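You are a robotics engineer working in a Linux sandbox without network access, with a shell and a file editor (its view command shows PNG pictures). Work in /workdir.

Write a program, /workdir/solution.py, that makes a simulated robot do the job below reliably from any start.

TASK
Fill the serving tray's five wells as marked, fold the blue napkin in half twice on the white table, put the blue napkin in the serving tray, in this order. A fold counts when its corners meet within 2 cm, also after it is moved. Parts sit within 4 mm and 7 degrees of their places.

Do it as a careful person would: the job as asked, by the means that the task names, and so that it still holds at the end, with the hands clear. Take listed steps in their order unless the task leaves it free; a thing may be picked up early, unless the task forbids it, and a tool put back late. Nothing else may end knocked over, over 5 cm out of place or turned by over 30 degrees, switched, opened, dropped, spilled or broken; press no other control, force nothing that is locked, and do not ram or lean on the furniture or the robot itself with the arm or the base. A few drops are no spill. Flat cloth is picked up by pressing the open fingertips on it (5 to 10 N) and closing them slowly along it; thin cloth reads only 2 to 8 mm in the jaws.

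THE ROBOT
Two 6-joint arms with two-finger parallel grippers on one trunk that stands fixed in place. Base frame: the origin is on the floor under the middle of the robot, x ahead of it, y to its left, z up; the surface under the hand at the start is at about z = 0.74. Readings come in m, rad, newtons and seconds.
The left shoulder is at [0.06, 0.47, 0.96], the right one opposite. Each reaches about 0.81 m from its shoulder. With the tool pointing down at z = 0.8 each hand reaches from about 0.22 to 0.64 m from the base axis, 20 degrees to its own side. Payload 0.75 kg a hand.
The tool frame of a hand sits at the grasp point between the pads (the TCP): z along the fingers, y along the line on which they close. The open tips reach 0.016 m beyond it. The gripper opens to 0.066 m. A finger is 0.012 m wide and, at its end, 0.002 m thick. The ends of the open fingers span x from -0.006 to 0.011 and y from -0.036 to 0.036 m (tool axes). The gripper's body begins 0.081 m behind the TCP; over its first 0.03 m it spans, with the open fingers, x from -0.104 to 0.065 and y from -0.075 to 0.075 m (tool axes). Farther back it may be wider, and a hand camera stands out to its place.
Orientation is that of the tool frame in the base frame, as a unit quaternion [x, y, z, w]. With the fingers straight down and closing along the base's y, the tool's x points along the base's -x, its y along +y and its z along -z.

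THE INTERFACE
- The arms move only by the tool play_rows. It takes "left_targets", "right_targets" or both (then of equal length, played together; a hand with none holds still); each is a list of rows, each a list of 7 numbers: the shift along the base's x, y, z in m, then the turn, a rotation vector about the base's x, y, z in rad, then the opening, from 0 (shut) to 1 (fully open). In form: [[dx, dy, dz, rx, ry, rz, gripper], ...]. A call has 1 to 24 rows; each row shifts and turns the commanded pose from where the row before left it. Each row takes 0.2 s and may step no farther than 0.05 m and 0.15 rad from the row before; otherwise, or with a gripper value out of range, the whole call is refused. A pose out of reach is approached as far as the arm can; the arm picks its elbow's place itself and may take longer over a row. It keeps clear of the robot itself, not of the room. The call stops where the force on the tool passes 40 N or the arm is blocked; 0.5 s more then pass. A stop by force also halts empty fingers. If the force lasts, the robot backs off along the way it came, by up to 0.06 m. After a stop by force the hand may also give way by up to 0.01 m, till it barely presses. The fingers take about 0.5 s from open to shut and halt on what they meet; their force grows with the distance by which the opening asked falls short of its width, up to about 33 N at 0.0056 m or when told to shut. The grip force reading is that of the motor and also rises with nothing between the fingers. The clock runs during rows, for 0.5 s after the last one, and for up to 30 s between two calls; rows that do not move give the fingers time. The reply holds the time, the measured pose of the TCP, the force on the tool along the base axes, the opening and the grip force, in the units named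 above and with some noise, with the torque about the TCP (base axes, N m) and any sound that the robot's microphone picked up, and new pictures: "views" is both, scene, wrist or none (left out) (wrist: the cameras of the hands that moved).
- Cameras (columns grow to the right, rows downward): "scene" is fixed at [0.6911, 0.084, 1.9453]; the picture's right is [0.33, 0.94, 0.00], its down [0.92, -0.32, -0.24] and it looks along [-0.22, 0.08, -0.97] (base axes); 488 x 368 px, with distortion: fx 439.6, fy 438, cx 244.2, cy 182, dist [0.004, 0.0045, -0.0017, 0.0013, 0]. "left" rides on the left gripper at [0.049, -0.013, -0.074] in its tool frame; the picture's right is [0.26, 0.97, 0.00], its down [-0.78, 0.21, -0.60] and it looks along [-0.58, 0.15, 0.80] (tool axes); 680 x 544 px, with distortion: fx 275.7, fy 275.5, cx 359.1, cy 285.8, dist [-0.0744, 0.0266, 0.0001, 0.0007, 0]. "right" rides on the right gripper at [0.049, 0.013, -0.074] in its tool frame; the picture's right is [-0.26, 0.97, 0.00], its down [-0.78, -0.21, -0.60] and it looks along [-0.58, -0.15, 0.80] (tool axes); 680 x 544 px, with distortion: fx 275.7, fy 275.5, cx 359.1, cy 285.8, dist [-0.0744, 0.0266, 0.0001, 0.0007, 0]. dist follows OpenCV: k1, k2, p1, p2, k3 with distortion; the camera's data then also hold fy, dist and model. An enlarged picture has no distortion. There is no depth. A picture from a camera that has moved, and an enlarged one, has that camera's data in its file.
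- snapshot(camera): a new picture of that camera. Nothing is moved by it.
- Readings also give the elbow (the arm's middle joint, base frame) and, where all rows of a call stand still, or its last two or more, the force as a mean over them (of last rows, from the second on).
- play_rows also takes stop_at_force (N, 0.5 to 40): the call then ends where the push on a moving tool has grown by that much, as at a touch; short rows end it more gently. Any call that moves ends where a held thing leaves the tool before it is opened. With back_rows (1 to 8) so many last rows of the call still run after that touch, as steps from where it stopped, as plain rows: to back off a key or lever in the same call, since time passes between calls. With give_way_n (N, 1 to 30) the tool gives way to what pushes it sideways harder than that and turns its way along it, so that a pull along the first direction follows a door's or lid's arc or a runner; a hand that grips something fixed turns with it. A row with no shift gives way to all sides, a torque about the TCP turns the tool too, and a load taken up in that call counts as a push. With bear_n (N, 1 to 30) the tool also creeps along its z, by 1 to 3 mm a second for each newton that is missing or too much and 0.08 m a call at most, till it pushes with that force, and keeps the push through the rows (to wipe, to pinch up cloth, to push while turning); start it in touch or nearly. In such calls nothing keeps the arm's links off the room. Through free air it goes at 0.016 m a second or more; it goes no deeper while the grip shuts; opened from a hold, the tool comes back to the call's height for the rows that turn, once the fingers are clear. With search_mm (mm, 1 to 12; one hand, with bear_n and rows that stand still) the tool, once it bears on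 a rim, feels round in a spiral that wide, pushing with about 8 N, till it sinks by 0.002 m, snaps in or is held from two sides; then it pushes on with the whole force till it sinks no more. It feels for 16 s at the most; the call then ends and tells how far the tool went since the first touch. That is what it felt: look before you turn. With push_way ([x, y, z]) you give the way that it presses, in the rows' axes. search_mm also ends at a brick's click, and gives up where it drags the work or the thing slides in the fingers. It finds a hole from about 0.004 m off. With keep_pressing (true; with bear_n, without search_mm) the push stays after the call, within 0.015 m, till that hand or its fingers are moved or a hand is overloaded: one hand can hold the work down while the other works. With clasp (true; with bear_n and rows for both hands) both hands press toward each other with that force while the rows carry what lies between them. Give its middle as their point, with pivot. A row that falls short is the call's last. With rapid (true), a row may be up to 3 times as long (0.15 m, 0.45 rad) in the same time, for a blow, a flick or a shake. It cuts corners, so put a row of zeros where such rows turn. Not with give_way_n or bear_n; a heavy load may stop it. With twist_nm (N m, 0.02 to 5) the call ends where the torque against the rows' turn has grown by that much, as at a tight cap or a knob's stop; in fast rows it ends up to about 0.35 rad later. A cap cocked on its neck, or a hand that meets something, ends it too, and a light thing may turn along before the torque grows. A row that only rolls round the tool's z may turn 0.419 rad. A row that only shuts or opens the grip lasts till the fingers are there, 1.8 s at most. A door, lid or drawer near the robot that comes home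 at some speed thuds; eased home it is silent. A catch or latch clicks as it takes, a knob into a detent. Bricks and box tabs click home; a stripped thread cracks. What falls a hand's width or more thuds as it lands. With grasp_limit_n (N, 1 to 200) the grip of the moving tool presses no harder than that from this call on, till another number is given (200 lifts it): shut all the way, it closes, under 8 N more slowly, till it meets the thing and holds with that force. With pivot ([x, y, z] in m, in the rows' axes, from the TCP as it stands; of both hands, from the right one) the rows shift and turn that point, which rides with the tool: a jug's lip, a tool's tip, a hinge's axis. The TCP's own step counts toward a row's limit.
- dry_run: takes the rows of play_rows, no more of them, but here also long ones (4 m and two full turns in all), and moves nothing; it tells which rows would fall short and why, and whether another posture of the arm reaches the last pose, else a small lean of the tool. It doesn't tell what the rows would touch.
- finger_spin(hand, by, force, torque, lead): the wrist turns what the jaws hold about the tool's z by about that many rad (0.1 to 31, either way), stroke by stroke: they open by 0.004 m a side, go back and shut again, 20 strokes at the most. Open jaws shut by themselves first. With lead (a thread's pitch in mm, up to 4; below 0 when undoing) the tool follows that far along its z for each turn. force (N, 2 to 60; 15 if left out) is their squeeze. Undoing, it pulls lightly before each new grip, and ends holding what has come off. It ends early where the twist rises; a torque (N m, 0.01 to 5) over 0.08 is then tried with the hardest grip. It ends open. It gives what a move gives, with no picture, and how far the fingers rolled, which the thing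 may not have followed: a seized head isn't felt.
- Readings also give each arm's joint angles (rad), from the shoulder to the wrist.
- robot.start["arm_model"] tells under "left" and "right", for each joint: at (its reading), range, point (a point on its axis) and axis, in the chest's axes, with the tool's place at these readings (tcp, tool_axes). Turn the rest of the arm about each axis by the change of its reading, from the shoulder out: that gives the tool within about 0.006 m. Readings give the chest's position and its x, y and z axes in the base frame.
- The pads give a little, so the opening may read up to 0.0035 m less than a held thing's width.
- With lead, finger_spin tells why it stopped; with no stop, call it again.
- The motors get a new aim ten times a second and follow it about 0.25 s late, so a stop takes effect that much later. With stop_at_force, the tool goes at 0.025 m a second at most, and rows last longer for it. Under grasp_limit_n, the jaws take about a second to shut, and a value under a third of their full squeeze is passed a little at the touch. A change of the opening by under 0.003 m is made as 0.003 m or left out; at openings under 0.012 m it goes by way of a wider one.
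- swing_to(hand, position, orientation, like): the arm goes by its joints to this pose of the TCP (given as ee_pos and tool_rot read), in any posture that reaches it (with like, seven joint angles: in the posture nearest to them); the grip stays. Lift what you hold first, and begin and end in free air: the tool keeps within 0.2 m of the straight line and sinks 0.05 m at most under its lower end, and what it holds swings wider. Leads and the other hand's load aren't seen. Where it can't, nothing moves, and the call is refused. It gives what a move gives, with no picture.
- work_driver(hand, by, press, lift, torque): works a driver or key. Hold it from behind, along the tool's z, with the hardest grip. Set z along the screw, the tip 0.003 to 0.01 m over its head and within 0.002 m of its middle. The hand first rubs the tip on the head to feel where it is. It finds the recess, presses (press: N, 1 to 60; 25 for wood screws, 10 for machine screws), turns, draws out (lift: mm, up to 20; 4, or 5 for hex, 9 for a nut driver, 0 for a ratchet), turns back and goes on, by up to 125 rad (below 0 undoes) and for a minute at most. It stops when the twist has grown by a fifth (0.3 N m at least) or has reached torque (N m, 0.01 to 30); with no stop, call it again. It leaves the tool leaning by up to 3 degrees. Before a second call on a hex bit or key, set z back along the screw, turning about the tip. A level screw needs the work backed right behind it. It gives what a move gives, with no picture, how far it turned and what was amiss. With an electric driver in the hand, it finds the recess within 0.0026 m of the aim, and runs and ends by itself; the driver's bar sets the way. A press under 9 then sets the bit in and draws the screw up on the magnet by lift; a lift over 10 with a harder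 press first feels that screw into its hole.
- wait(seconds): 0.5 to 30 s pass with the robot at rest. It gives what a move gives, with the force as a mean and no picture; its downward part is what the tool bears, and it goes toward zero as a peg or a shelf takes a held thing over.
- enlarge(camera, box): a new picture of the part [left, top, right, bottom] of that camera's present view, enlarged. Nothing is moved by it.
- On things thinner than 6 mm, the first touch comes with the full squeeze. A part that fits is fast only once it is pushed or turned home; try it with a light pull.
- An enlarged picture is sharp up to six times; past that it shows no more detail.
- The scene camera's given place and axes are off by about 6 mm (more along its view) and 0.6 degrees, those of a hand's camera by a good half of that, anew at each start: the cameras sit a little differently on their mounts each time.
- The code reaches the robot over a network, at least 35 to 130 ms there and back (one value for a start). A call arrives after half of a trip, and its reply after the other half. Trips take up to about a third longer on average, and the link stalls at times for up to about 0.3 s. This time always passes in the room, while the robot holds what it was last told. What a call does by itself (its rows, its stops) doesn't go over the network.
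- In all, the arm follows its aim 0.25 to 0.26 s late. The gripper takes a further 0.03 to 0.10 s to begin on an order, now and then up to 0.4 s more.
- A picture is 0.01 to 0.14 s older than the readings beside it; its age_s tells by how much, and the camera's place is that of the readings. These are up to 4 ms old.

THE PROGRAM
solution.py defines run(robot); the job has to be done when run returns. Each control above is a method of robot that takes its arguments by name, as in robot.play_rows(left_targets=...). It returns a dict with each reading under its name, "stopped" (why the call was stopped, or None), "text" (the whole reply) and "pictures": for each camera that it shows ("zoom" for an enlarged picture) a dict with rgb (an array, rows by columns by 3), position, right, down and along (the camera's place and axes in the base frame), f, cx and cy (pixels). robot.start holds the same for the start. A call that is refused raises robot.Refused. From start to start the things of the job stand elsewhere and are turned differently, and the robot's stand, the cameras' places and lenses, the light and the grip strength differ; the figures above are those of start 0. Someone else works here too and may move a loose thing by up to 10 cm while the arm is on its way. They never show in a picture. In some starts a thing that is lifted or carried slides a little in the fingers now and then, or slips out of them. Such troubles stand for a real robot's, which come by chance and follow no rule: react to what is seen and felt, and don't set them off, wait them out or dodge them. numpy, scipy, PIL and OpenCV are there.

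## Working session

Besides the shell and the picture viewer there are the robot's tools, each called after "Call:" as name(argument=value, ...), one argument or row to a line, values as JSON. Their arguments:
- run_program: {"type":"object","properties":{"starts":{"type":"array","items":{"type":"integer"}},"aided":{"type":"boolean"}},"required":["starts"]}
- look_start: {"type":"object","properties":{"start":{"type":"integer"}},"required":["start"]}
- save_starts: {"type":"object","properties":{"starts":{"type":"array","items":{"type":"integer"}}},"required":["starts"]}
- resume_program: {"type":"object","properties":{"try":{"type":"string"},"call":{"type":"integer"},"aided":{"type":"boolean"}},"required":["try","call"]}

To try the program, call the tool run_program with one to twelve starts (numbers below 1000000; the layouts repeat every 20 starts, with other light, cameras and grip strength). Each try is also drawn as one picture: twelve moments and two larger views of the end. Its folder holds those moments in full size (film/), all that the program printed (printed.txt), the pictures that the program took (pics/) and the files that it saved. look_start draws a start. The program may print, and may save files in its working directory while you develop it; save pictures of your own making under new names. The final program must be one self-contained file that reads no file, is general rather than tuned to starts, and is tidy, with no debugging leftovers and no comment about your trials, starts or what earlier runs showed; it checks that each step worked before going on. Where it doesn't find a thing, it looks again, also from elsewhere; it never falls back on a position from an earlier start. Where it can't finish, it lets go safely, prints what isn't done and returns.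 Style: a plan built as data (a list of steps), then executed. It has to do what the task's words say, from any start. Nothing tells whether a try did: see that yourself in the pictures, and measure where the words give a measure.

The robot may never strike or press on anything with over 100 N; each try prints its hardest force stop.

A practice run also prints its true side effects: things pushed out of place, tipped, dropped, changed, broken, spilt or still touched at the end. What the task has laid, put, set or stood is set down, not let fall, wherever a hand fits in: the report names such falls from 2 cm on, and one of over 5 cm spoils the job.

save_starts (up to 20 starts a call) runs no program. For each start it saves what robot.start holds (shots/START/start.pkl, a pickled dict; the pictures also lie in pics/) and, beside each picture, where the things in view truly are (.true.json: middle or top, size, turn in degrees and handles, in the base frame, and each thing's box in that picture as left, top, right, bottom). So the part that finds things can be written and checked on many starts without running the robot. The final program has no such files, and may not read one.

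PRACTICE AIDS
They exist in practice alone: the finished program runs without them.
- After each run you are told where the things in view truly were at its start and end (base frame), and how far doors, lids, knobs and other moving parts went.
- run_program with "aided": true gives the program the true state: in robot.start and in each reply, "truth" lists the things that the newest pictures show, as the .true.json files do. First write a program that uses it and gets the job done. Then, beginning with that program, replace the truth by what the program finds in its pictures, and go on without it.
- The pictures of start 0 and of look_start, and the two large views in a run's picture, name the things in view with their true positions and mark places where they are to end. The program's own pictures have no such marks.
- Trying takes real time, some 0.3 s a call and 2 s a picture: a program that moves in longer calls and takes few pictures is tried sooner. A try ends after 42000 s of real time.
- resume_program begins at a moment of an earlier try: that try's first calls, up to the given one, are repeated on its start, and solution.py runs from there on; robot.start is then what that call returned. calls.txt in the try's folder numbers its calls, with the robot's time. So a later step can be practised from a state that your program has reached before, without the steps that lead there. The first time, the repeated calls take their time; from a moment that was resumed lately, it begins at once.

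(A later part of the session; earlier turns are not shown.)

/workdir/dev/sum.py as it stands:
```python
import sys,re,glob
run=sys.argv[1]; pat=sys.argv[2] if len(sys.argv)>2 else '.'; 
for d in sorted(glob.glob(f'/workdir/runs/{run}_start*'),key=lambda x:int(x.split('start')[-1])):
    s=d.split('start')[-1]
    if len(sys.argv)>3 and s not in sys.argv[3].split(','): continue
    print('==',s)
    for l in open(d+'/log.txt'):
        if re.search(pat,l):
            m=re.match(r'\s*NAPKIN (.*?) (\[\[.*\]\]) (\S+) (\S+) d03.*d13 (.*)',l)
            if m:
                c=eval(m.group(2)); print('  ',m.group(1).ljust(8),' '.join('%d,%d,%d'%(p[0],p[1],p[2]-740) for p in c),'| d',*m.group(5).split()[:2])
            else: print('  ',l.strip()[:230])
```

```bash
cd /workdir && cat src/g_carry.py src/z_dev.py dev/e18.py dev/e20.py dev/build.sh; cat src/c_cloth_see.py
```

```text
# ---------------------------------------------------------------- laying the napkin in the tray

SPINE_HOLD, TOWED_LENGTH = 0.04, 0.135


def towing(start, end):
    """Frames for a hand that tows a flat thing from lying behind the frame start to lying behind the frame end."""
    tails = [apply(start, -TOWED_LENGTH * Y), apply(end, -(TOWED_LENGTH + 0.06) * Y)]
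    length = np.linalg.norm(tails[1] - tails[0])
    curve = CubicHermiteSpline([0, length], tails, [start[:3, 1], end[:3, 1]])
    frames = [flat(curve(way), heading(curve(way, 1)) - np.pi / 2) @ pose(TOWED_LENGTH * Y) for way in np.arange(0.006, length, 0.012)]
    return frames + straight(frames[-1], end, 0.012)


def towing_heights(tray, frames):
    """How high the napkin's leading edge has to be at each frame to pass over the rim and the parts."""
    ways = np.r_[0, np.cumsum(np.linalg.norm(np.diff([frame[:3, 3] for frame in frames], axis=0), axis=1))]
    needs = np.full(len(frames), 0.062)
    for index, frame in enumerate(frames):
        for part in tray.tops:
            aside, ahead, height = apply(inverse(frame), tray.top(part)[:3, 3])
            if abs(aside) < 0.095 + part.radius and abs(ahead) < 0.025 + part.radius:
                needs[index] = max(needs[index], height + 0.04)
    heights = (needs - 0.7 * abs(ways - ways[:, None])).max(1)
    return np.minimum(heights, np.minimum(0.035 + 1.2 * ways, FLOOR_TOP + 0.012 + 0.9 * (ways[-1] - ways)))


def bay_frame(tray):
    """The frame of the napkin's place in the tray, with y along the side of the tray that runs to the left."""
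    middle, yaw = apply(tray.frame, BAY_MIDDLE), heading(tray.frame[:3, 0])
    frame = flat(middle, wrap(4 * yaw) / 4)
    if tray.frame[:3, 1] @ frame[:3, 1] < -0.7:
        return flat(middle + 0.035 * tray.frame[:3, 0], wrap(4 * yaw) / 4)
    return frame


def lay_in_tray(body, tray, weave):
    """Nips the folded napkin by its spine, lifts that over the rim and tows the rest after it into the tray."""
    arm = body.left
    for attempt in range(3):
        tray.survey(body)
        square = see_square(body, weave, 0.0); spread("before carry", weave.frame)
        frame, sides = square.box(); note("stack", ints(frame[:2, 3]), ints(sides), np.degrees(heading(frame[:3, 0])))
        ahead = -weave.frame[:3, 1]
        anchor = square.border(frame[:3, 3], ahead, 0.03) - (SPINE_HOLD + 0.005 * attempt) * ahead
        hold = nip(anchor, ahead, 0.058 + 0.003 * attempt, astride(arm, anchor, heading(ahead) - np.pi / 2, 0).tool, V["tilt"], V["lag"])
        if pinch(body, square.edges[(square.edges.points - anchor) @ ahead < -0.01], {arm: hold}, 4, 0.022):
            break
    else:
        raise Trouble("the folded napkin is not caught")
    start = flat(apply(arm.tool, TIP), heading(ahead) - np.pi / 2)
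    frames = towing(start, bay_frame(tray) @ pose(Y * ((anchor - frame[:3, 3]) @ ahead + V["more"])))
    tools = [arm.leaning(tip_at(apply(each, UP * height), each @ pose(axes=pointing_down(0))), spare=0.008)
             for each, height in zip(frames, towing_heights(tray, frames))]
    note("room", round(1e3 * min(tray.clearance(apply(tool, hand_points(0))) for tool in tools[:-3])), ints(towing_heights(tray, frames)))
    tools = [raised(arm.tool, 0.02)] + tools
    for way in np.array_split(np.arange(len(tools)), 4):
        body.travel({arm: [tools[index] for index in way]}, step=0.02, views="both"); spread("towing")
        check_hold([arm])
    let_go(body, arm, frames[-1][:3, 1], 0.04)


def check_tray(body, tray, weave):
    """Looks whether the parts are still in their wells and the napkin lies flat within the rim."""
    tray.survey(body)
    square = see_square(body, weave, FLOOR_TOP); spread("END", weave.frame)
    local = apply(inverse(tray.frame), square.outline) - BAY_MIDDLE
    say("FINAL seated", len(tray.seated), "margins", ints(BAY_HALF + local.min(0)[:2]), ints(BAY_HALF - local.max(0)[:2]), "sides", ints(square.box()[1]))
    if len(tray.seated) < len(PARTS):
        raise Trouble("a part has left its well")
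    if (abs(local[:, :2]) - BAY_HALF).max() > 0.015:
        raise Trouble("the napkin lies over the tray's rim")


# ---------------------------------------------------------------- the plan

Step = namedtuple("Step", "what action things")


def make_plan():
    weave = Weave()
    return [Step("find the tray and its parts", get_bearings, ()),
            *[Step(f"stand the {part.name} in its well", fill_well, (part,)) for part in PARTS],
            Step("fold the napkin in half", fold_once, (weave,)),
            Step("take the folded napkin's open corner", take_open_corner, (weave,)),
            Step("fold the napkin in half again", fold_again, (weave,)),
            Step("lay the napkin in the tray", lay_in_tray, (weave,)),
            Step("check the filled tray", check_tray, (weave,))]


# ---- development aids
import time, os, pickle
np.set_printoptions(precision=1, suppress=True, linewidth=200)
T0 = time.time()
CALLS = [0]
TRUTH = {}
LOG = open("log.txt", "w") if "runs" in os.getcwd() else None
def say(*a): print(*a, file=LOG, flush=True)
def note(*a): say("   ", *a)
def trace(body, reply, plans):
    odd = [l for l in reply["text"].split("\n") if not l.startswith(("left_", "right_", "chest", "t:")) and "joints allow" not in l]
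    o = f'[{CALLS[0]}] t={reply["t"]:.1f} ({time.time()-T0:.0f})'
    for arm in plans: o += f' | {arm.name[0]} {1e3*arm.tool[:3,3]} e{1e3*gap(arm.aim,arm.reading)[:3]} F{arm.force.round()} w{1e3*arm.width:.1f}'
    say(o, *odd, reply["stopped"] or "")
class Spy:
    def __init__(s, robot):
        s._r = robot; s.start = robot.start; s.Refused = robot.Refused; s.log = [("start", {}, robot.start)]; s._see(robot.start)
    def _see(s, r):
        seen = set()
        for t in r.get("truth") or []:
            if t["name"] not in seen: TRUTH[t["name"]] = t; seen.add(t["name"])
    def __getattr__(s, name):
        def call(**k):
            r = getattr(s._r, name)(**k); CALLS[0] += 1; s._see(r)
            if LOG: pickle.dump((name, k, {a: b for a, b in r.items() if a != "pictures"}), open("calls.pkl", "ab"))
            return r
        return call
def nap(tag=""):
    t = TRUTH.get("blue napkin")
    if t is None: return
    c = np.array(t["own_corners"]); d = lambda i, j: round(1e3 * np.linalg.norm(c[i] - c[j]))
    say("    NAPKIN", tag, (1e3 * c).round().astype(int).tolist(), t["top_z"], t["lies_open"], "d03 d12 d01 d23 d02 d13", d(0, 3), d(1, 2), d(0, 1), d(2, 3), d(0, 2), d(1, 3)); return c
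def start_number():
    import re
    return int(re.search(r"start(\d+)", os.getcwd()).group(1))
V = {}
SEEN = [np.eye(3)[:2]]
def corners(): return np.array(TRUTH["blue napkin"]["own_corners"])
def seen_corners():
    c = corners(); return np.c_[np.c_[c[:, :2], np.ones(4)] @ SEEN[0].T, c[:, 2]]
def similar(a, b):
    a, b = a @ [1, 1j], b @ [1, 1j]; k = np.vdot(a - a.mean(), b - b.mean()) / np.vdot(a - a.mean(), a - a.mean()); t = b.mean() - k * a.mean()
    return np.array([[k.real, -k.imag, t.real], [k.imag, k.real, t.imag]])
def map_truth(weave):
    if not TRUTH: return
    seen = weave.at(HALF_SIDE * np.array([-1, -1, 1, 1]), HALF_SIDE * np.array([1, -1, -1, 1]))[:, :2]
    SEEN[0] = similar(corners()[:, :2], seen)
    note("truth map residual", 1e3 * (seen_corners()[:, :2] - seen).ravel())
def ints(x): return np.round(1e3 * np.asarray(x)).astype(int).tolist()
def state(tag, arm, goal, frame):
    if not TRUTH: return
    axes = frame[:3, :3].T
    say("AT", tag, "tip off", ints(axes @ (lower_tip(arm) - goal)), "corners from goal", ints((seen_corners() - on_table(goal)) @ axes.T), "top", TRUTH["blue napkin"]["top_z"], "w", round(1e3 * arm.width, 1))
def spread(tag, frame=np.eye(4)):
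    if not TRUTH: return
    c = seen_corners(); w = np.linalg.norm(c[:, None] - c, axis=2).max()
    say("SPREAD", tag, round(1e3 * w), ints((c - on_table(c[1:3].mean(0))) @ frame[:3, :3]), "at", ints(c[1:3].mean(0)[:2]), "top", TRUTH["blue napkin"]["top_z"], TRUTH["blue napkin"]["lies_open"])
def hands(body):
    B = np.r_[HAND_BOXES, [[[-0.027, -0.06, -0.068], [0.027, 0.06, -0.04]]]]; P = np.concatenate([grid(*np.linspace(lo, hi, 5).T) for lo, hi in B]); a, b = body.left.tool, body.right.tool
    note("hands", round(1e3 * min(box_distance(apply(inverse(a) @ b, P), B), box_distance(apply(inverse(b) @ a, P), B))), ints(apply(b, TIP) - apply(a, TIP)), np.degrees(body.left.angles[3:]).round(), np.degrees(body.right.angles[3:]).round())
def run(robot):
    try: trial(robot)
    except Trouble as t: say("TROUBLE", t)
    except Exception:
        import traceback; say("CRASH", traceback.format_exc())
        if LOG is None: raise
STARTS = [0, 1, 3, 4, 6, 7, 9, 10, 14, 17, 18, 19]
def trial(robot):
    s = start_number(); body = Body(Spy(robot)); k = STARTS.index(s % 20); tray = Tray()
    V.update({"pin": 3, "low": 0.005, "from": 0.042, "depth": 0.023, "deep": 0.027, "across": 0.018, "tail": 0.038, "open_r": 0.044,
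              "iron": (0.022, 0.034)[k % 2], "iron_x": 0.10, "iron_y": (0.135, 0.135, 0.15, 0.15)[k % 4], "iron_n": (3, 3, 2)[k % 3],
              "tilt": np.radians((1.5, 3.0)[k // 2 % 2]), "lag": (0.009, 0.009, 0.0)[k // 4 % 3]})
    V["more"] = 0.005 + 0.8 * V["lag"]
    say("VARIANT", V)
    for step in make_plan():
        say("STEP", step.what, CALLS[0])
        try: step.action(body, tray, *step.things)
        except Trouble as t:
            if step.action is not fill_well: raise
            say("TROUBLE", t)
    say("DONE")
STARTS = [0, 1, 3, 4, 6, 7, 9, 10, 14, 17, 18, 19]
def trial(robot):
    s = start_number(); body = Body(Spy(robot)); k = STARTS.index(s % 20); tray = Tray()
    V.update({"tail": 0.038, "rtail": 0.025, "rtilt": np.radians(2), "rlag": (0.0, 0.004)[k // 3 % 2], "behind": (0.0, 0.012, -0.010)[k % 3],
              "tilt": np.radians(9), "lag": 0.005, "more": 0.012})
    say("VARIANT", V)
    for step in make_plan():
        if step.action is fill_well: continue
        say("STEP", step.what, CALLS[0])
        if step.action is lay_in_tray and "runs" in os.getcwd(): break
        step.action(body, tray, *step.things)
    else: return
    L, R = body.left, body.right
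    def rel(axes):
        c = corners(); return 1e3 * ((c - c[1:3].mean(0)) @ axes)[:, :2]
    for n in range(2):
        for look in range(2):
            park(body, [L, R]); square = see_napkin(body, 0.007); frame, sides = square.box(); ahead = frame[:3, 1]
            spine = square.border(frame[:3, 3], ahead, 0.03); c0 = rel(frame[:3, :3])
            if look or spine[1] < 0.085: break
            drag(body, square.edges, {R: astride(R, spine - 0.13 * ahead, heading(ahead), 0.062)}, -0.09 * ahead, 8)
        anchor = spine - 0.04 * ahead
        hold = nip(anchor, ahead, 0.058, astride(L, anchor, heading(ahead) - np.pi / 2, 0).tool, V["tilt"], V["lag"])
        ok = pinch(body, square.edges[(square.edges.points - anchor) @ ahead < -0.01], {L: hold}, 4, 0.022)
        w0 = L.width; c1 = rel(frame[:3, :3])
        if not ok: say("TRIAL MISSED", (c1 - c0).round().astype(int).tolist()); continue
        tip = on_table(apply(L.tool, TIP)); axes = pointing_down(heading(ahead) - np.pi / 2)
        at = lambda y, z: L.leaning(tip_at(tip + y * ahead + z * UP, axes), spare=0.008)
        body.move({L: [raised(L.tool, 0.02), at(0.01, 0.045), at(0.03, 0.07)]}, step=0.02, rest=1, views="wrist"); w1 = L.width; c2 = rel(frame[:3, :3])
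        body.move({L: [at(0.045, 0.04), at(0.06, 0.012)]}, step=0.02, rest=1)
        let_go(body, L, ahead, 0.04); c3 = rel(frame[:3, :3])
        say("TRIAL w", round(1e3 * w0, 1), round(1e3 * w1, 1), "was", c0[[0, 3]].round().astype(int).tolist(), *[(c - c0)[[0, 3]].round().astype(int).tolist() for c in (c1, c2, c3)], "top", TRUTH["blue napkin"]["top_z"], "call", CALLS[0])
    say("DONE")
#!/bin/bash
cd /workdir; cat src/[a-y]_*.py src/z_dev.py "$@" > solution.py; python3 -m py_compile solution.py && python3 -c "
import runpy; m=runpy.run_path('solution.py'); assert 'run' in m and 'trial' in m; print('built')"


# ---------------------------------------------------------------- seeing the napkin

CHECK_LOOK = (0.85, 0.52, 0.17, 0.25)
CHECK_PITCH, STRIPE, CHECKS = 0.0603, 0.0133, 6
HALF_SIDE = CHECKS * CHECK_PITCH / 2
WORK_AREA = ((0.16, -0.42), (0.86, 0.62))


class Map:
    """A picture redrawn as seen from straight above, on a level plane; rows run along x and columns along y."""

    def __init__(self, view, low, high, height, cell=0.001):
        self.low, self.cell, self.height = np.array(low[:2], float), cell, height
        axes = [np.arange(a, b, cell) for a, b in zip(low[:2], high[:2])]
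        self.points = grid(*axes, [height]).reshape(len(axes[0]), len(axes[1]), 3)
        pixels = view.project(self.points)
        self.seen = view.sees(pixels, 0)
        self.rgb = view.colour(pixels, 0.5) * self.seen[..., None]
        bright = self.rgb[self.seen] if self.seen.any() else np.ones((1, 3))
        self.white = np.median(bright[bright.min(1) >= np.percentile(bright.min(1), 85)], 0)
        self.shade = self.rgb / np.maximum(self.white, 1)

    def place(self, columns_rows):
        cells = np.asarray(columns_rows, float).reshape(-1, 2)[:, ::-1]
        return np.c_[self.low + cells * self.cell, np.full(len(cells), self.height)]

    def cells(self, points):
        return ((np.asarray(points)[..., :2] - self.low) / self.cell)[..., ::-1]

    def blueness(self):
        red, _, blue = np.moveaxis(self.shade, -1, 0)
        return (blue - red) / (blue + red + 0.1)


def check_edges(plan):
    """The outlines of the napkin's dark squares."""
    dark = plan.blueness() > 0.27
    red = cv2.GaussianBlur(plan.shade[..., 0], (0, 0), 0.8)
    slope = np.stack(np.gradient(cv2.GaussianBlur(red, (0, 0), 1.2))[::-1], -1)
    edges = Edges()
    for outline in cv2.findContours(dark.astype(np.uint8), cv2.RETR_LIST, cv2.CHAIN_APPROX_NONE)[0]:
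        if cv2.contourArea(outline) * plan.cell ** 2 < 4e-4:
            continue
        cells = outline[::8, 0].astype(np.float32)
        outward = unit(sample(slope, cells))
        offsets = np.arange(-4, 4.1, 0.25)
        rise = np.maximum(np.gradient(sample(red, cells[:, None] + outward[:, None] * offsets[:, None]), axis=1), 0)
        weights = np.maximum(rise - 0.5 * rise.max(1, keepdims=True), 0) + 1e-9
        cells = cells + outward * ((weights * offsets).sum(1) / weights.sum(1))[:, None]
        across = np.c_[outward[:, ::-1], np.zeros(len(cells))]
        edges += Edges(plan.place(cells), np.cross(UP, across), [CHECK_LOOK] * len(cells))[rise.sum(1) > 0.2]
    return edges


def flat(point, yaw):
    """A frame on the table."""
    return pose([point[0], point[1], TABLE_Z], turn(UP * yaw))


def on_table(points):
    return points * [1, 1, 0] + UP * TABLE_Z


def rigid_fit(points, places):
    """The level shift and turn that take the points closest to the places."""
    a, b = points - points.mean(0), places - places.mean(0)
    rotation = turn(UP * np.arctan2(np.cross(a, b)[:, 2].sum(), (a * b)[:, :2].sum()))
    return pose(places.mean(0) - rotation @ points.mean(0), rotation)


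class Cloth:
    """What a picture shows of the napkin: its outline, the middles of its whole dark squares, and their edges."""

    def __init__(self, view, height, area):
        self.plan = plan = Map(view, *area, height)
        self.blue = blue = cv2.GaussianBlur(plan.blueness(), (0, 0), 1.0) * (plan.shade[..., 2] > 0.3)
        squares = cv2.morphologyEx((blue > 0.27).astype(np.uint8), cv2.MORPH_OPEN, np.ones((5, 5)))
        cloth = cv2.morphologyEx((blue > 0.045) * cv2.dilate(squares, np.ones((45, 45))), cv2.MORPH_CLOSE, np.ones((5, 5)))
        labels, count = ndimage.label(cv2.morphologyEx(cloth, cv2.MORPH_OPEN, np.ones((3, 3))))
        darks = ndimage.sum(blue > 0.27, labels, np.arange(count + 1))
        if darks[1:].max(initial=0) * plan.cell ** 2 < 0.003:
            raise Trouble("the napkin is not in sight")
        mask = ndimage.binary_fill_holes(labels == 1 + darks[1:].argmax())
        self.outline = plan.place(cv2.findContours(mask.astype(np.uint8), cv2.RETR_EXTERNAL, cv2.CHAIN_APPROX_NONE)[0][0])
        self.share = mask.sum() * plan.cell ** 2 / (2 * HALF_SIDE) ** 2
        self.edges = check_edges(plan)
        red = cv2.GaussianBlur(plan.shade[..., 0], (0, 0), 0.8)
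        dark = mask & (red < (np.median(red[mask & (blue > 0.27)]) + np.median(red[mask & (blue < 0.2)])) / 2)
        dark = cv2.morphologyEx(dark.astype(np.uint8), cv2.MORPH_OPEN, np.ones((7, 7)))
        _, _, stats, middles = cv2.connectedComponentsWithStats(dark)
        sizes = stats[:, cv2.CC_STAT_AREA] * (plan.cell / (CHECK_PITCH - STRIPE)) ** 2
        self.squares = plan.place(middles[(sizes > 0.8) & (sizes < 1.25)])

    def box(self):
        """The frame of the smallest rectangle round the outline, turned by 45 degrees at most, and its sides."""
        corners = cv2.boxPoints(cv2.minAreaRect(self.outline[:, :2].astype(np.float32)))
        frame = flat(corners.mean(0), wrap(4 * heading(corners[1] - corners[0])) / 4)
        return frame, np.ptp(apply(inverse(frame), self.outline), axis=0)[:2]

    def border(self, point, outward, width=0.015):
        """The outline's outermost place on the line through the point."""
        offsets = self.outline - point
        reach = offsets[abs(offsets @ np.cross(UP, outward)) < width] @ outward
        if not len(reach):
            raise Trouble("the napkin's border is hidden")
        return point + outward * np.median(reach[reach > reach.max() - 0.006])

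    def blueness_at(self, points):
        return sample(self.blue, self.plan.cells(points))


class Weave:
    """The napkin's own shape, taken while it lies open: where its threads run, in a frame at its middle.

    Once it is folded, the frame is that of the layer which was last seen on top.
    """

    def __init__(self):
        self.frame, self.threads, self.squares, self.weights = np.eye(4), None, None, None

    def learn(self, cloth):
        frame, _ = cloth.box()
        if len(cloth.squares) < 30:
            raise Trouble("the napkin is not seen lying open")
        local = apply(inverse(frame), cloth.squares)[:, :2]
        index = np.round((local - (local.min(0) + local.max(0)) / 2) / CHECK_PITCH - 0.5) + 0.5
        self.threads = np.c_[index * CHECK_PITCH, np.zeros(len(index))]
        for axis, way in enumerate(np.eye(3)[:2]):
            beyond = [cloth.squares[index[:, axis] * side > 2] + side * CHECK_PITCH / 2 * frame[:3, axis] for side in (-1, 1)]
            low, high = (np.median(cloth.blueness_at(points)) for points in beyond)
            self.threads += np.sign(low - high) * STRIPE / 2 * way
        self.frame = rigid_fit(self.threads, cloth.squares)
        self.squares = apply(inverse(self.frame), cloth.squares)
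        nearness = self.nearness(self.threads)
        self.weights = np.linalg.solve(nearness + 0.01 * np.eye(len(nearness)), self.squares - self.threads)

    def nearness(self, threads):
        distances = np.linalg.norm(np.reshape(threads, (-1, 1, 3)) - self.threads, axis=2)
        return np.exp(-0.5 * (distances / 0.08) ** 2)

    def at(self, along, across):
        """Where the point lies that is that far from the middle, counted along the threads."""
        threads = np.stack(np.broadcast_arrays(along, across, 0.0), -1)
        return on_table(apply(self.frame, threads + (self.nearness(threads) @ self.weights).reshape(threads.shape)))

    def follow(self, cloth, guess, uppermost):
        """Finds the frame of the part that is uppermost (a test on thread places), from a guess."""
        own = self.squares[uppermost(self.threads)]
        for reach in (0.029, 0.015, 0.006):
            distances = np.linalg.norm(apply(guess, own)[:, None] - cloth.squares, axis=2)
            matched = distances.min(1, initial=1) < reach
            if matched.sum() < max(2, len(own) / 2):
                raise Trouble("the napkin's top layer does not lie flat")
            guess = rigid_fit(own[matched], cloth.squares[distances.argmin(1)[matched]])
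        self.frame = guess


def see_napkin(body, height):
    """The napkin in an enlarged scene picture, taken to lie at this height over the table."""
    outline = Cloth(body.scene_view(), TABLE_Z + height, WORK_AREA).outline[:, :2]
    middle, half = (outline.min(0) + outline.max(0)) / 2, np.maximum(np.ptp(outline, axis=0) / 2 + 0.04, 0.2)
    view = body.scene_view(grid(*np.transpose([middle - half, middle + half]), [TABLE_Z]))
    return Cloth(view, TABLE_Z + height, (middle - half - 0.05, middle + half + 0.05))
```

```bash
cd /workdir && python3 dev/sum.py 038 'VARIANT|SPREAD (fold1|left off)|TRIAL' | cut -c1-220
```

```text
== 0
   VARIANT {'tail': 0.038, 'rtail': 0.025, 'rtilt': np.float64(0.03490658503988659), 'rlag': 0.0, 'behind': 0.0, 'tilt': np.float64(0.15707963267948966), 'lag': 0.005, 'more': 0.012}
   SPREAD fold1 367 [[3, 366, 1], [2, 1, 1], [-2, -1, 1], [-13, 364, 2]] at [519, -333] top 0.76 0.51
   SPREAD left off 10 [[6, -3, 1], [2, 1, 1], [-2, -1, 1], [-4, -4, 2]] at [538, -81] top 0.765 0.26
   TRIAL w 10.6 10.6 was [[6, -3], [-4, -4]] [[0, 0], [-1, 0]] [[1, 0], [0, 1]] [[1, 1], [0, 0]] top 0.764 call 85
   TRIAL w 11.0 10.6 was [[6, -5], [-5, -4]] [[0, 0], [0, 0]] [[-1, -1], [0, 0]] [[-1, -1], [0, 0]] top 0.765 call 104
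== 1
   VARIANT {'tail': 0.038, 'rtail': 0.025, 'rtilt': np.float64(0.03490658503988659), 'rlag': 0.0, 'behind': 0.012, 'tilt': np.float64(0.15707963267948966), 'lag': 0.005, 'more': 0.012}
   SPREAD fold1 374 [[2, 370, 1], [-1, 4, 1], [1, -4, 1], [-5, 364, 2]] at [527, -295] top 0.764 0.52
   SPREAD left off 16 [[5, 12, 4], [-1, 3, 1], [1, -3, 2], [-1, 12, 3]] at [553, -92] top 0.761 0.27
   TRIAL w 8.8 8.4 was [[5, 12], [-1, 12]] [[1, 3], [1, 0]] [[11, 17], [1, 2]] [[12, 17], [1, 2]] top 0.76 call 71
   TRIAL w 8.4 8.0 was [[19, 29], [0, 14]] [[1, 1], [1, 0]] [[1, 2], [0, 1]] [[3, 1], [0, 0]] top 0.761 call 90
== 3
   VARIANT {'tail': 0.038, 'rtail': 0.025, 'rtilt': np.float64(0.03490658503988659), 'rlag': 0.0, 'behind': -0.01, 'tilt': np.float64(0.15707963267948966), 'lag': 0.005, 'more': 0.012}
   SPREAD fold1 370 [[0, 368, 1], [1, 2, 1], [-1, -2, 1], [-12, 363, 2]] at [522, -319] top 0.759 0.51
   SPREAD left off 14 [[9, 1, 2], [1, 1, 1], [-1, -1, 1], [-5, -4, 3]] at [547, -79] top 0.759 0.27
   TRIAL w 9.0 8.7 was [[9, 2], [-4, -4]] [[1, 1], [1, -1]] [[1, 1], [0, 0]] [[2, 0], [0, 0]] top 0.765 call 87
   TRIAL w 2.3 2.3 was [[11, 3], [-4, -4]] [[1, -1], [0, 0]] [[1, 3], [0, 3]] [[-1, 6], [-3, 7]] top 0.766 call 98
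== 4
   VARIANT {'tail': 0.038, 'rtail': 0.025, 'rtilt': np.float64(0.03490658503988659), 'rlag': 0.004, 'behind': 0.0, 'tilt': np.float64(0.15707963267948966), 'lag': 0.005, 'more': 0.012}
   SPREAD fold1 370 [[2, 367, 1], [1, 3, 1], [-1, -3, 1], [-9, 362, 2]] at [528, -280] top 0.759 0.51
   SPREAD left off 11 [[1, -3, 2], [1, 2, 1], [-1, -2, 1], [-8, -4, 2]] at [552, -63] top 0.766 0.26
   TRIAL w 3.9 3.4 was [[1, -2], [-7, -4]] [[1, 6], [0, 6]] [[1, 7], [-1, 7]] [[1, 10], [-1, 10]] top 0.764 call 90
   TRIAL w 3.4 2.8 was [[1, 7], [-9, 5]] [[4, 9], [3, 3]] [[10, 14], [3, 6]] [[9, 13], [2, 8]] top 0.765 call 101
== 6
   VARIANT {'tail': 0.038, 'rtail': 0.025, 'rtilt': np.float64(0.03490658503988659), 'rlag': 0.004, 'behind': 0.012, 'tilt': np.float64(0.15707963267948966), 'lag': 0.005, 'more': 0.012}
   SPREAD fold1 371 [[0, 369, 1], [0, 3, 1], [0, -3, 1], [-10, 361, 2]] at [523, -291] top 0.758 0.52
   SPREAD left off 12 [[-2, 3, 2], [0, 3, 1], [0, -3, 1], [-11, 1, 2]] at [547, -76] top 0.763 0.27
   TRIAL w 3.1 2.9 was [[-1, 3], [-11, 3]] [[0, 5], [-1, 4]] [[0, 5], [-1, 3]] [[1, 7], [-1, 5]] top 0.764 call 96
   TRIAL w 3.6 2.6 was [[-2, 10], [-12, 9]] [[4, 6], [0, 0]] [[9, 14], [0, 1]] [[9, 12], [1, 2]] top 0.763 call 115
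== 7
   VARIANT {'tail': 0.038, 'rtail': 0.025, 'rtilt': np.float64(0.03490658503988659), 'rlag': 0.004, 'behind': -0.01, 'tilt': np.float64(0.15707963267948966), 'lag': 0.005, 'more': 0.012}
   SPREAD fold1 373 [[3, 371, 1], [1, 2, 1], [-1, -2, 1], [-6, 366, 2]] at [526, -286] top 0.763 0.52
   SPREAD left off 10 [[8, 1, 1], [1, 1, 1], [-1, -1, 1], [-2, -1, 2]] at [544, -73] top 0.779 0.26
   TRIAL w 3.6 2.8 was [[7, -1], [-1, -1]] [[-1, 3], [-1, 1]] [[-3, 3], [-4, 3]] [[-3, 4], [-5, 3]] top 0.782 call 87
   TRIAL w 4.0 2.8 was [[3, 4], [-7, 0]] [[0, 2], [0, 2]] [[0, 2], [1, 4]] [[-1, 2], [0, 4]] top 0.781 call 98
== 9
   VARIANT {'tail': 0.038, 'rtail': 0.025, 'rtilt': np.float64(0.03490658503988659), 'rlag': 0.0, 'behind': 0.0, 'tilt': np.float64(0.15707963267948966), 'lag': 0.005, 'more': 0.012}
   SPREAD fold1 368 [[9, 367, 1], [1, 1, 1], [-1, -1, 1], [-9, 366, 2]] at [526, -315] top 0.76 0.53
   SPREAD left off 13 [[8, -1, 2], [0, 0, 1], [0, 0, 2], [-5, -4, 3]] at [544, -58] top 0.768 0.27
   TRIAL w 5.3 2.5 was [[7, -2], [-5, -3]] [[0, 3], [-1, 3]] [[0, 5], [-2, 7]] [[-1, 8], [-2, 10]] top 0.766 call 85
   TRIAL w 6.8 2.5 was [[5, 7], [-8, 6]] [[0, 0], [0, 0]] [[-1, 0], [0, 0]] [[1, 0], [0, 0]] top 0.768 call 96
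== 10
   VARIANT {'tail': 0.038, 'rtail': 0.025, 'rtilt': np.float64(0.03490658503988659), 'rlag': 0.0, 'behind': 0.012, 'tilt': np.float64(0.15707963267948966), 'lag': 0.005, 'more': 0.012}
   SPREAD fold1 369 [[3, 368, 1], [0, 2, 1], [0, -2, 1], [-9, 364, 2]] at [510, -320] top 0.761 0.51
   SPREAD left off 12 [[1, 7, 2], [0, 2, 1], [0, -2, 1], [-10, 4, 2]] at [526, -105] top 0.78 0.27
   TRIAL w 6.1 2.4 was [[2, 6], [-9, 5]] [[-1, 0], [1, 0]] [[2, 7], [3, 7]] [[2, 8], [1, 10]] top 0.77 call 79
   TRIAL w 3.4 2.7 was [[3, 14], [-9, 14]] [[1, 0], [2, 1]] [[2, 4], [1, 2]] [[2, 5], [2, 3]] top 0.764 call 98
== 14
   VARIANT {'tail': 0.038, 'rtail': 0.025, 'rtilt': np.float64(0.03490658503988659), 'rlag': 0.0, 'behind': -0.01, 'tilt': np.float64(0.15707963267948966), 'lag': 0.005, 'more': 0.012}
   SPREAD fold1 369 [[3, 367, 1], [1, 2, 1], [-1, -2, 1], [-11, 362, 2]] at [515, -310] top 0.758 0.52
   SPREAD left off 11 [[2, 1, 1], [0, 2, 1], [0, -2, 1], [-8, -3, 2]] at [541, -79] top 0.78 0.27
   TRIAL w 2.7 2.7 was [[2, 1], [-8, -2]] [[5, 10], [2, 1]] [[5, 7], [-1, 4]] [[8, 9], [0, 5]] top 0.78 call 79
   TRIAL w 3.8 2.1 was [[7, 12], [-8, 0]] [[1, -1], [0, 0]] [[0, -2], [0, 1]] [[1, -2], [0, 1]] top 0.779 call 90
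== 17
   VARIANT {'tail': 0.038, 'rtail': 0.025, 'rtilt': np.float64(0.03490658503988659), 'rlag': 0.004, 'behind': 0.0, 'tilt': np.float64(0.15707963267948966), 'lag': 0.005, 'more': 0.012}
   SPREAD fold1 372 [[2, 369, 1], [2, 3, 1], [-2, -3, 1], [-11, 363, 2]] at [546, -276] top 0.763 0.52
   SPREAD left off 10 [[5, -7, 3], [2, 2, 1], [-2, -2, 2], [-4, -6, 2]] at [563, -58] top 0.766 0.26
   TRIAL w 11.6 11.2 was [[6, -7], [-4, -6]] [[-1, 0], [-1, 0]] [[-1, 0], [-1, 0]] [[-3, -1], [-2, 1]] top 0.765 call 95
   TRIAL w 10.4 9.6 was [[5, -8], [-5, -6]] [[-1, 2], [-1, 1]] [[-1, 1], [-1, 1]] [[0, 1], [-1, 1]] top 0.765 call 106
== 18
   VARIANT {'tail': 0.038, 'rtail': 0.025, 'rtilt': np.float64(0.03490658503988659), 'rlag': 0.004, 'behind': 0.012, 'tilt': np.float64(0.15707963267948966), 'lag': 0.005, 'more': 0.012}
   SPREAD fold1 368 [[6, 367, 1], [1, 1, 1], [-1, -1, 1], [-8, 362, 2]] at [536, -301] top 0.762 0.51
   SPREAD left off 13 [[9, -1, 2], [1, 1, 1], [-1, -1, 1], [-4, -1, 2]] at [547, -81] top 0.787 0.26
   TRIAL w 6.8 4.0 was [[8, -1], [-4, -2]] [[-3, 2], [-4, 3]] [[-5, 0], [-5, 7]] [[-1, 2], [-5, 8]] top 0.797 call 90
   TRIAL w 3.6 2.5 was [[6, 4], [-11, 2]] [[0, 2], [0, 1]] [[0, 1], [0, 0]] [[2, 4], [0, 0]] top 0.783 call 101
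== 19
   VARIANT {'tail': 0.038, 'rtail': 0.025, 'rtilt': np.float64(0.03490658503988659), 'rlag': 0.004, 'behind': -0.01, 'tilt': np.float64(0.15707963267948966), 'lag': 0.005, 'more': 0.012}
   SPREAD fold1 370 [[0, 367, 1], [0, 3, 1], [0, -3, 1], [-8, 362, 2]] at [526, -286] top 0.764 0.52
   SPREAD left off 11 [[0, 1, 3], [0, 3, 1], [0, -3, 1], [-9, -3, 3]] at [558, -54] top 0.764 0.27
   TRIAL w 3.9 3.1 was [[0, 1], [-10, -1]] [[1, 5], [0, 4]] [[2, 8], [1, 7]] [[2, 9], [0, 9]] top 0.763 call 71
   TRIAL w 3.5 2.7 was [[2, 9], [-10, 6]] [[0, 2], [1, 1]] [[3, 7], [1, 5]] [[3, 6], [1, 6]] top 0.765 call 90
```

```bash
cd /workdir && python3 dev/sum.py 036 'SPREAD (left off|before|END)|FINAL|TROUBLE' | cut -c1-200; ls runs | head -100 | tr '\n' ' '; df -h . | tail -1
```

```text
== 0
   SPREAD left off 16 [[11, -9, 2], [0, 2, 1], [0, -2, 1], [-2, -13, 2]] at [551, -84] top 0.763 0.27
   SPREAD before carry 16 [[-10, 11, 2], [-1, -2, 1], [1, 2, 1], [4, 12, 2]] at [551, -84] top 0.763 0.27
   SPREAD END 41 [[-28, -16, 7], [-1, -1, 7], [1, 1, 7], [4, 9, 9]] at [674, 213] top 0.77 0.28
   FINAL seated 5 margins [26, 11] [64, 21] sides [197, 192]
== 1
   SPREAD left off 16 [[5, -12, 3], [-1, 3, 1], [1, -3, 2], [-3, -13, 2]] at [553, -61] top 0.762 0.26
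   SPREAD before carry 16 [[-4, 12, 3], [0, -3, 1], [0, 3, 2], [5, 13, 2]] at [553, -61] top 0.762 0.26
   SPREAD END 15 [[-8, -2, 8], [0, -1, 7], [0, 1, 8], [6, 4, 9]] at [525, 277] top 0.768 0.27
   FINAL seated 5 margins [62, 8] [27, 23] sides [183, 188]
== 3
   TROUBLE the pepper shaker is not in its well
   SPREAD left off 12 [[4, -4, 2], [0, 2, 1], [0, -2, 2], [-8, -5, 3]] at [551, -87] top 0.766 0.27
   SPREAD before carry 12 [[-4, 4, 2], [0, -2, 1], [0, 2, 2], [8, 5, 3]] at [551, -87] top 0.766 0.27
   SPREAD END 14 [[-6, 9, 8], [0, -4, 7], [0, 4, 7], [3, 4, 8]] at [620, 289] top 0.773 0.25
   FINAL seated 4 margins [57, 26] [41, 18] sides [186, 180]
   TROUBLE a part has left its well
== 4
   SPREAD left off 16 [[6, -5, 2], [0, 3, 1], [0, -3, 2], [-5, -12, 2]] at [549, -58] top 0.772 0.26
   SPREAD before carry 16 [[-6, 6, 2], [0, -3, 1], [0, 3, 2], [7, 12, 2]] at [549, -58] top 0.772 0.26
   SPREAD END 19 [[-10, -5, 8], [0, -1, 7], [0, 1, 8], [4, 8, 8]] at [503, 270] top 0.777 0.27
   FINAL seated 5 margins [51, 14] [46, 25] sides [189, 185]
== 6
   TROUBLE an arm was stopped on its way (stopped in row 4 (right hand): the held thing left the tool; the commanded pose is now the measured one)
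== 7
   SPREAD left off 14 [[11, 0, 1], [0, 1, 1], [0, -1, 1], [-2, -4, 2]] at [538, -63] top 0.768 0.27
   SPREAD before carry 14 [[-11, 1, 1], [0, -1, 1], [0, 1, 1], [3, 4, 2]] at [538, -63] top 0.768 0.27
   SPREAD END 50 [[-34, -29, 7], [-1, 1, 7], [1, -1, 8], [8, 0, 9]] at [488, 317] top 0.773 0.28
   FINAL seated 5 margins [74, 27] [-4, 6] sides [209, 197]
== 9
   SPREAD left off 13 [[4, -5, 3], [0, 1, 1], [0, -1, 2], [-7, -10, 2]] at [559, -70] top 0.778 0.26
   SPREAD before carry 13 [[-4, 5, 3], [0, -1, 1], [0, 1, 2], [7, 10, 2]] at [559, -70] top 0.778 0.26
   SPREAD END 17 [[-8, -5, 9], [0, -1, 7], [0, 1, 8], [5, 7, 8]] at [483, 243] top 0.78 0.26
   FINAL seated 5 margins [64, 17] [33, 23] sides [185, 189]
== 10
   TROUBLE the pepper shaker is not in its well
   SPREAD left off 91 [[6, 75, 2], [0, 2, 1], [0, -2, 1], [-1, -16, 1]] at [506, -121] top 0.769 0.26
   TROUBLE the napkin's top layer does not lie flat
== 14
   SPREAD left off 14 [[7, -1, 1], [1, 2, 1], [-1, -2, 1], [-6, -4, 3]] at [540, -86] top 0.765 0.27
   SPREAD before carry 14 [[-7, 2, 1], [-1, -2, 1], [1, 2, 1], [6, 3, 3]] at [540, -86] top 0.765 0.27
   SPREAD END 12 [[-10, 3, 8], [-1, 0, 7], [1, 0, 8], [2, 1, 9]] at [579, 323] top 0.766 0.26
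   FINAL seated 5 margins [83, 37] [13, 9] sides [186, 183]
== 17
   TROUBLE the salt shaker is not in its well
   SPREAD left off 92 [[4, 68, 4], [0, 2, 1], [0, -2, 1], [-4, -24, 1]] at [552, -60] top 0.774 0.27
   TROUBLE the napkin's top layer does not lie flat
== 18
   SPREAD left off 15 [[13, 2, 1], [1, 1, 1], [-1, -1, 1], [0, 1, 2]] at [554, -76] top 0.767 0.27
   SPREAD before carry 15 [[-13, -2, 1], [-1, -1, 1], [1, 1, 1], [0, -1, 2]] at [554, -76] top 0.767 0.27
   SPREAD END 18 [[-16, -5, 7], [-1, 0, 7], [1, 0, 8], [-3, -6, 8]] at [502, 213] top 0.769 0.27
   FINAL seated 5 margins [29, 0] [51, 36] sides [194, 183]
== 19
   SPREAD left off 17 [[1, -4, 3], [-1, 2, 1], [1, -2, 2], [-11, -11, 3]] at [555, -79] top 0.78 0.27
   SPREAD before carry 17 [[-1, 4, 3], [1, -2, 1], [-1, 2, 2], [11, 11, 3]] at [555, -79] top 0.78 0.27
   SPREAD END 46 [[-26, -22, 7], [0, -1, 7], [0, 1, 8], [9, 8, 8]] at [648, 225] top 0.788 0.28
   FINAL seated 5 margins [30, 14] [59, 18] sides [198, 193]
002_start9 003_start9 004_start9 005_start0 005_start5 005_start9 006_start0 006_start5 006_start9 007_start0 007_start1 007_start10 007_start11 007_start2 007_start3 007_start4 007_start5 007_start6 007_start7 007_start8 007_start9 008_start0 008_start1 008_start10 008_start11 008_start2 008_start3 008_start4 008_start5 008_start6 008_start7 008_start8 008_start9 009_start0 010_start19 011_start19 012_start0 012_start1 012_start10 012_start11 012_start2 012_start3 012_start4 012_start5 012_start6 012_start7 012_start8 012_start9 013_start0 013_start1 013_start10 013_start11 013_start13 013_start2 013_start3 013_start4 013_start5 013_start7 013_start8 013_start9 014_start0 014_start1 014_start10 014_start11 014_start2 014_start3 014_start4 014_start5 014_start6 014_start7 014_start8 014_start9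 015_start0 015_start1 015_start10 015_start11 015_start18 015_start2 015_start3 015_start4 015_start5 015_start7 015_start8 015_start9 016_start0 017_start1 018_start0 018_start1 018_start10 018_start11 018_start18 018_start2 018_start3 018_start4 018_start5 018_start7 018_start8 018_start9 019_start0 019_start1 /dev/vda        252G  5.0G   77G   7% /
```

```bash
cd /workdir && python3 dev/sum.py 036 'STEP stand|foot|NOT SEATED|SEARCH|seated\?' 3 9 | cut -c1-150 | head -150
```

```text
== 3
   seated? butter pot 0.01 [-3.2 -1.4]
   seated? dip pot 0.01 [-1.9 -4. ]
   seated? salt shaker 0.08 [3.  6.7]
   seated? pepper shaker 0.08 [2.2 7.6]
   seated? juice glass 0.13 [ 4.1 -1.1]
   STEP stand the butter pot in its well 5
   foot butter pot [ 0.4 -1.1 16.7]
   foot butter pot [-2.5  0.2  7.9]
   foot butter pot [0.6 0.3 6.4]
   foot butter pot [ 1.1 -0.1 -1.4]
   foot butter pot [ -0.7  -1.  -13.9]
   seated? butter pot 0.78 [-0.8 -0.5]
   STEP stand the dip pot in its well 16
   foot dip pot [ 0.5  3.1 17.4]
   foot dip pot [-1.7  0.2  9. ]
   foot dip pot [-2.2  0.2  3. ]
   foot dip pot [2.1 0.1 4.2]
   foot dip pot [-0.5 -0.2  3.4]
   foot dip pot [-0.8 -0.2 -2.1]
   foot dip pot [  1.2   0.1 -13.1]
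   seated? dip pot 0.76 [0.5 0.1]
   STEP stand the salt shaker in its well 29
   foot salt shaker [-5.1  2.4 12.3]
   foot salt shaker [ 0.5 -0.5  9. ]
   foot salt shaker [ 1.3 -0.9  6. ]
   foot salt shaker [ 0.9 -0.1  6. ]
   foot salt shaker [-0.6 -0.2  2.6]
   foot salt shaker [ 0.9 -0.1 -0.3]
   NOT SEATED the salt shaker or the tray has moved
   seated? butter pot 0.61 [-0.8 -0.1]
   seated? dip pot 0.73 [0.5 0.1]
   seated? salt shaker 0.1 [2.9 5. ]
   seated? pepper shaker 0.09 [1.8 7.3]
   seated? juice glass 0.1 [2.  4.2]
   seated? butter pot 0.6 [-0.8 -0.1]
   seated? dip pot 0.74 [0.5 0.1]
   seated? salt shaker 0.1 [2.6 6.4]
   seated? pepper shaker 0.1 [2.6 8.1]
   seated? juice glass 0.32 [ 0.4 -8.1]
   foot salt shaker [ 8.6 -3.7 22.4]
   foot salt shaker [ 0.7 -0.3 14.1]
   foot salt shaker [-2.7  0.3  2.2]
   foot salt shaker [0.7 0.1 6.6]
   foot salt shaker [ 0.6  0.3 -2.6]
   foot salt shaker [  1.4  -0.4 -13.5]
   seated? salt shaker 0.35 [-2.7 -2. ]
   STEP stand the pepper shaker in its well 76
   foot pepper shaker [ 6.9 -4.2 21.9]
   foot pepper shaker [ 0.3 -0.6 14.6]
   foot pepper shaker [-0.2 -0.   6.3]
   foot pepper shaker [-1.   0.6 -0.3]
   NOT SEATED the pepper shaker or the tray has moved
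   seated? butter pot 0.61 [-1.  0.]
   seated? dip pot 0.74 [0.5 0.1]
   seated? salt shaker 0.79 [-0.5  0.5]
   seated? pepper shaker 0.08 [2.2 7.7]
   seated? juice glass 0.32 [ 0.4 -8.1]
   seated? butter pot 0.6 [-0.8 -0.1]
   seated? dip pot 0.73 [0.4 0.1]
   seated? salt shaker 0.78 [-0.5  0.5]
   seated? pepper shaker 0.1 [2.  7.5]
   seated? juice glass 0.13 [4.1 4.1]
   seated? butter pot 0.61 [-1.  -0.3]
   seated? dip pot 0.73 [0.4 0.1]
   seated? salt shaker 0.78 [-0.7  0.5]
   seated? pepper shaker 0.1 [2.  7.5]
   seated? juice glass 0.14 [4.  3.8]
   seated? butter pot 0.6 [-1.  0.]
   seated? dip pot 0.74 [0.5 0.3]
   seated? salt shaker 0.79 [-0.5  0.7]
   seated? pepper shaker 0.09 [2.2 7.7]
   seated? juice glass 0.14 [ 5.6 -1.4]
   seated? butter pot 0.6 [-1.  0.]
   seated? dip pot 0.74 [0.5 0.3]
   seated? salt shaker 0.79 [-0.5  0.5]
   seated? pepper shaker 0.08 [2.4 7.9]
   seated? juice glass 0.33 [ 0.2 -8.1]
   NOT SEATED the pepper shaker or the tray has moved
   seated? butter pot 0.6 [-1.  0.]
   seated? dip pot 0.74 [0.5 0.3]
   seated? salt shaker 0.79 [-0.7  0.4]
   seated? pepper shaker 0.08 [2.2 7.6]
   seated? juice glass 0.13 [3.8 4.1]
   STEP stand the juice glass in its well 165
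   foot juice glass [ 2.1  1.9 20. ]
   foot juice glass [ 0.1 -1.3 12.3]
   foot juice glass [-0.3  1.   6.7]
   foot juice glass [-2.8 -1.4  0.4]
   foot juice glass [1.4 1.  3.7]
   foot juice glass [-0.5 -1.3  1.7]
   foot juice glass [-0.9  0.7 -3.5]
   foot juice glass [  0.2  -0.8 -13.3]
   seated? juice glass 0.51 [ 1.  -0.1]
   seated? butter pot 0.61 [-1.  -0.3]
   seated? dip pot 0.73 [0.4 0.1]
   seated? salt shaker 0.78 [-0.5  0.5]
   seated? pepper shaker 0.1 [2.1 7.6]
   seated? juice glass 0.65 [0.7 0.5]
   seated? butter pot 0.61 [-1.  -0.1]
   seated? dip pot 0.75 [0.4 0.1]
   seated? salt shaker 0.78 [-1.   1.1]
   seated? pepper shaker 0.09 [1.5 7.3]
   seated? juice glass 0.64 [0.7 0.7]
```

```bash
cd /workdir && cp -r src dev/src_038 && grep -n -E '\b(note|say|trace|nap|state|spread|map_truth)\(|hands\(body\)|V\[' src/[a-y]_*.py | cut -c1-170
```

```text
src/b_arm.py:253:        note("bearings", self.name, fit.count, round(fit.share, 2), round(np.linalg.norm(fit.x), 1), 1e3 * (steps @ fit.x), 1e3 * fit.x[-3:] * loose)
src/b_arm.py:323:            trace(self, reply, plans)
src/b_arm.py:373:        trace(self, reply, [arm])
src/d_tray_see.py:81:    note("tray fit", fit.count, round(fit.share, 2), 1e3 * steps @ fit.x)
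src/d_tray_see.py:183:        note("spotted", part.name, round(score, 2), 1e3 * top[:3, 3])
src/e_fill.py:52:        note("seated?", part.name, round(match, 2), 1e3 * gap(self.seat(part), top)[:2])
src/e_fill.py:121:    note("shakers", lights)
src/e_fill.py:171:    note("grips", part.name, round(cost, 2), "lean", np.degrees(np.arccos(min(1, -pick[2, 2]))).round(), np.sign(pick[2, 0]), np.degrees([arm.angles_for
src/e_fill.py:187:            note("sighted", part.name, round(score, 2), 1e3 * gap(tray.top(part), top)[:2], 1e3 * gap(holding(part, top, axes), arm.tool)[:3])
src/e_fill.py:230:    note("in hand", round(same, 2), round(best, 2), 1e3 * step)
src/e_fill.py:257:        note("foot", part.name, 1e3 * (apply(top, -UP * part.height) - rim()))
src/e_fill.py:273:            note("SEARCH", body.grip({arm: 0.0}, rows=3, bear_n=6, search_mm=4, push_way=DOWN, views="wrist"))
src/e_fill.py:277:        note("NOT SEATED", trouble)
src/f_fold.py:61:            note("pressed", arm.name, 1e3 * (apply(arm.tool, TIP) - apply(tool, TIP)), np.degrees(error[3:]))
src/f_fold.py:74:        for arm, each in holds.items(): note("dragged", arm.name, 1e3 * (apply(arm.tool, TIP) - apply(each.tool, TIP)))
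src/f_fold.py:88:    for arm, each in pinches.items(): note("closed", arm.name, 1e3 * (apply(arm.tool, TIP) - apply(each.at(0), TIP)), np.degrees(gap(each.at(0), arm.tool
src/f_fold.py:89:    nap("closed")
src/f_fold.py:114:    nap("opened")
src/f_fold.py:143:    note("draw clear", way)
src/f_fold.py:170:            weave.learn(cloth); map_truth(weave)
src/f_fold.py:201:    left_y = crease_end(left, tray); note("left_y", left_y)
src/f_fold.py:214:    nap("hanging")
src/f_fold.py:230:    nap("laid")
src/f_fold.py:238:    spread("fold1", weave.frame)
src/f_fold.py:240:    note("sides", ints(sides[:, 0]))
src/f_fold.py:283:    state("pinned", arm, low, frame)
src/f_fold.py:287:    state("open", arm, low, frame)
src/f_fold.py:292:    state("slid", arm, goal, frame)
src/f_fold.py:294:    state("round", arm, goal, frame)
src/f_fold.py:299:    state("shut", arm, goal, frame)
src/f_fold.py:311:        state("seen", body.left, weave.at(HALF_SIDE, HALF_SIDE), weave.frame)
src/f_fold.py:313:        hold = nip(anchor, outward, depth + 0.023, pointing_down(heading(outward) - np.pi / 2, np.radians(44)), V["rtilt"], V["rlag"])
src/f_fold.py:315:            hands(body)
src/f_fold.py:317:            note("test lift", round(1e3 * arm.width, 1))
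src/f_fold.py:329:    held = (weave.at(HALF_SIDE, HALF_SIDE) - apply(left.tool, TIP)) @ weave.frame[:3, :3]; note("held", ints(held))
src/f_fold.py:338:        hands(body)
src/f_fold.py:342:        return flat(weave.at(HALF_SIDE, -HALF_SIDE), heading(weave.frame[:3, 0])) @ pose([-held[0], V["tail"] + back, height])
src/f_fold.py:351:    state("drawn", left, weave.at(HALF_SIDE, -HALF_SIDE), weave.frame)
src/f_fold.py:352:    holds[right][1, 3] += depth - V["rtail"] - apply(inverse(origin), anchor)[1]
src/f_fold.py:353:    carry([laid(height - 0.014 + V["behind"], height) for height in (0.156, 0.07)], 0.02, views="wrist")
src/f_fold.py:354:    state("half", left, weave.at(HALF_SIDE, -HALF_SIDE), weave.frame)
src/f_fold.py:355:    carry([laid(0.008 + V["behind"], 0.022), laid(0, 0.014)], 0.012, views="both")
src/f_fold.py:356:    state("laid", left, weave.at(HALF_SIDE, -HALF_SIDE), weave.frame)
src/f_fold.py:360:    spread("left off", weave.frame)
src/f_fold.py:366:    say("FOLD2 misses closed, open", ints(misses[:, :2]))
src/f_fold.py:382:            note("see_square", t)
src/g_carry.py:44:        square = see_square(body, weave, 0.0); spread("before carry", weave.frame)
src/g_carry.py:45:        frame, sides = square.box(); note("stack", ints(frame[:2, 3]), ints(sides), np.degrees(heading(frame[:3, 0])))
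src/g_carry.py:48:        hold = nip(anchor, ahead, 0.058 + 0.003 * attempt, astride(arm, anchor, heading(ahead) - np.pi / 2, 0).tool, V["tilt"], V["lag"])
src/g_carry.py:54:    frames = towing(start, bay_frame(tray) @ pose(Y * ((anchor - frame[:3, 3]) @ ahead + V["more"])))
src/g_carry.py:57:    note("room", round(1e3 * min(tray.clearance(apply(tool, hand_points(0))) for tool in tools[:-3])), ints(towing_heights(tray, frames)))
src/g_carry.py:60:        body.travel({arm: [tools[index] for index in way]}, step=0.02, views="both"); spread("towing")
src/g_carry.py:68:    square = see_square(body, weave, FLOOR_TOP); spread("END", weave.frame)
src/g_carry.py:70:    say("FINAL seated", len(tray.seated), "margins", ints(BAY_HALF + local.min(0)[:2]), ints(BAY_HALF - local.max(0)[:2]), "sides", ints(square.box()[1]
```

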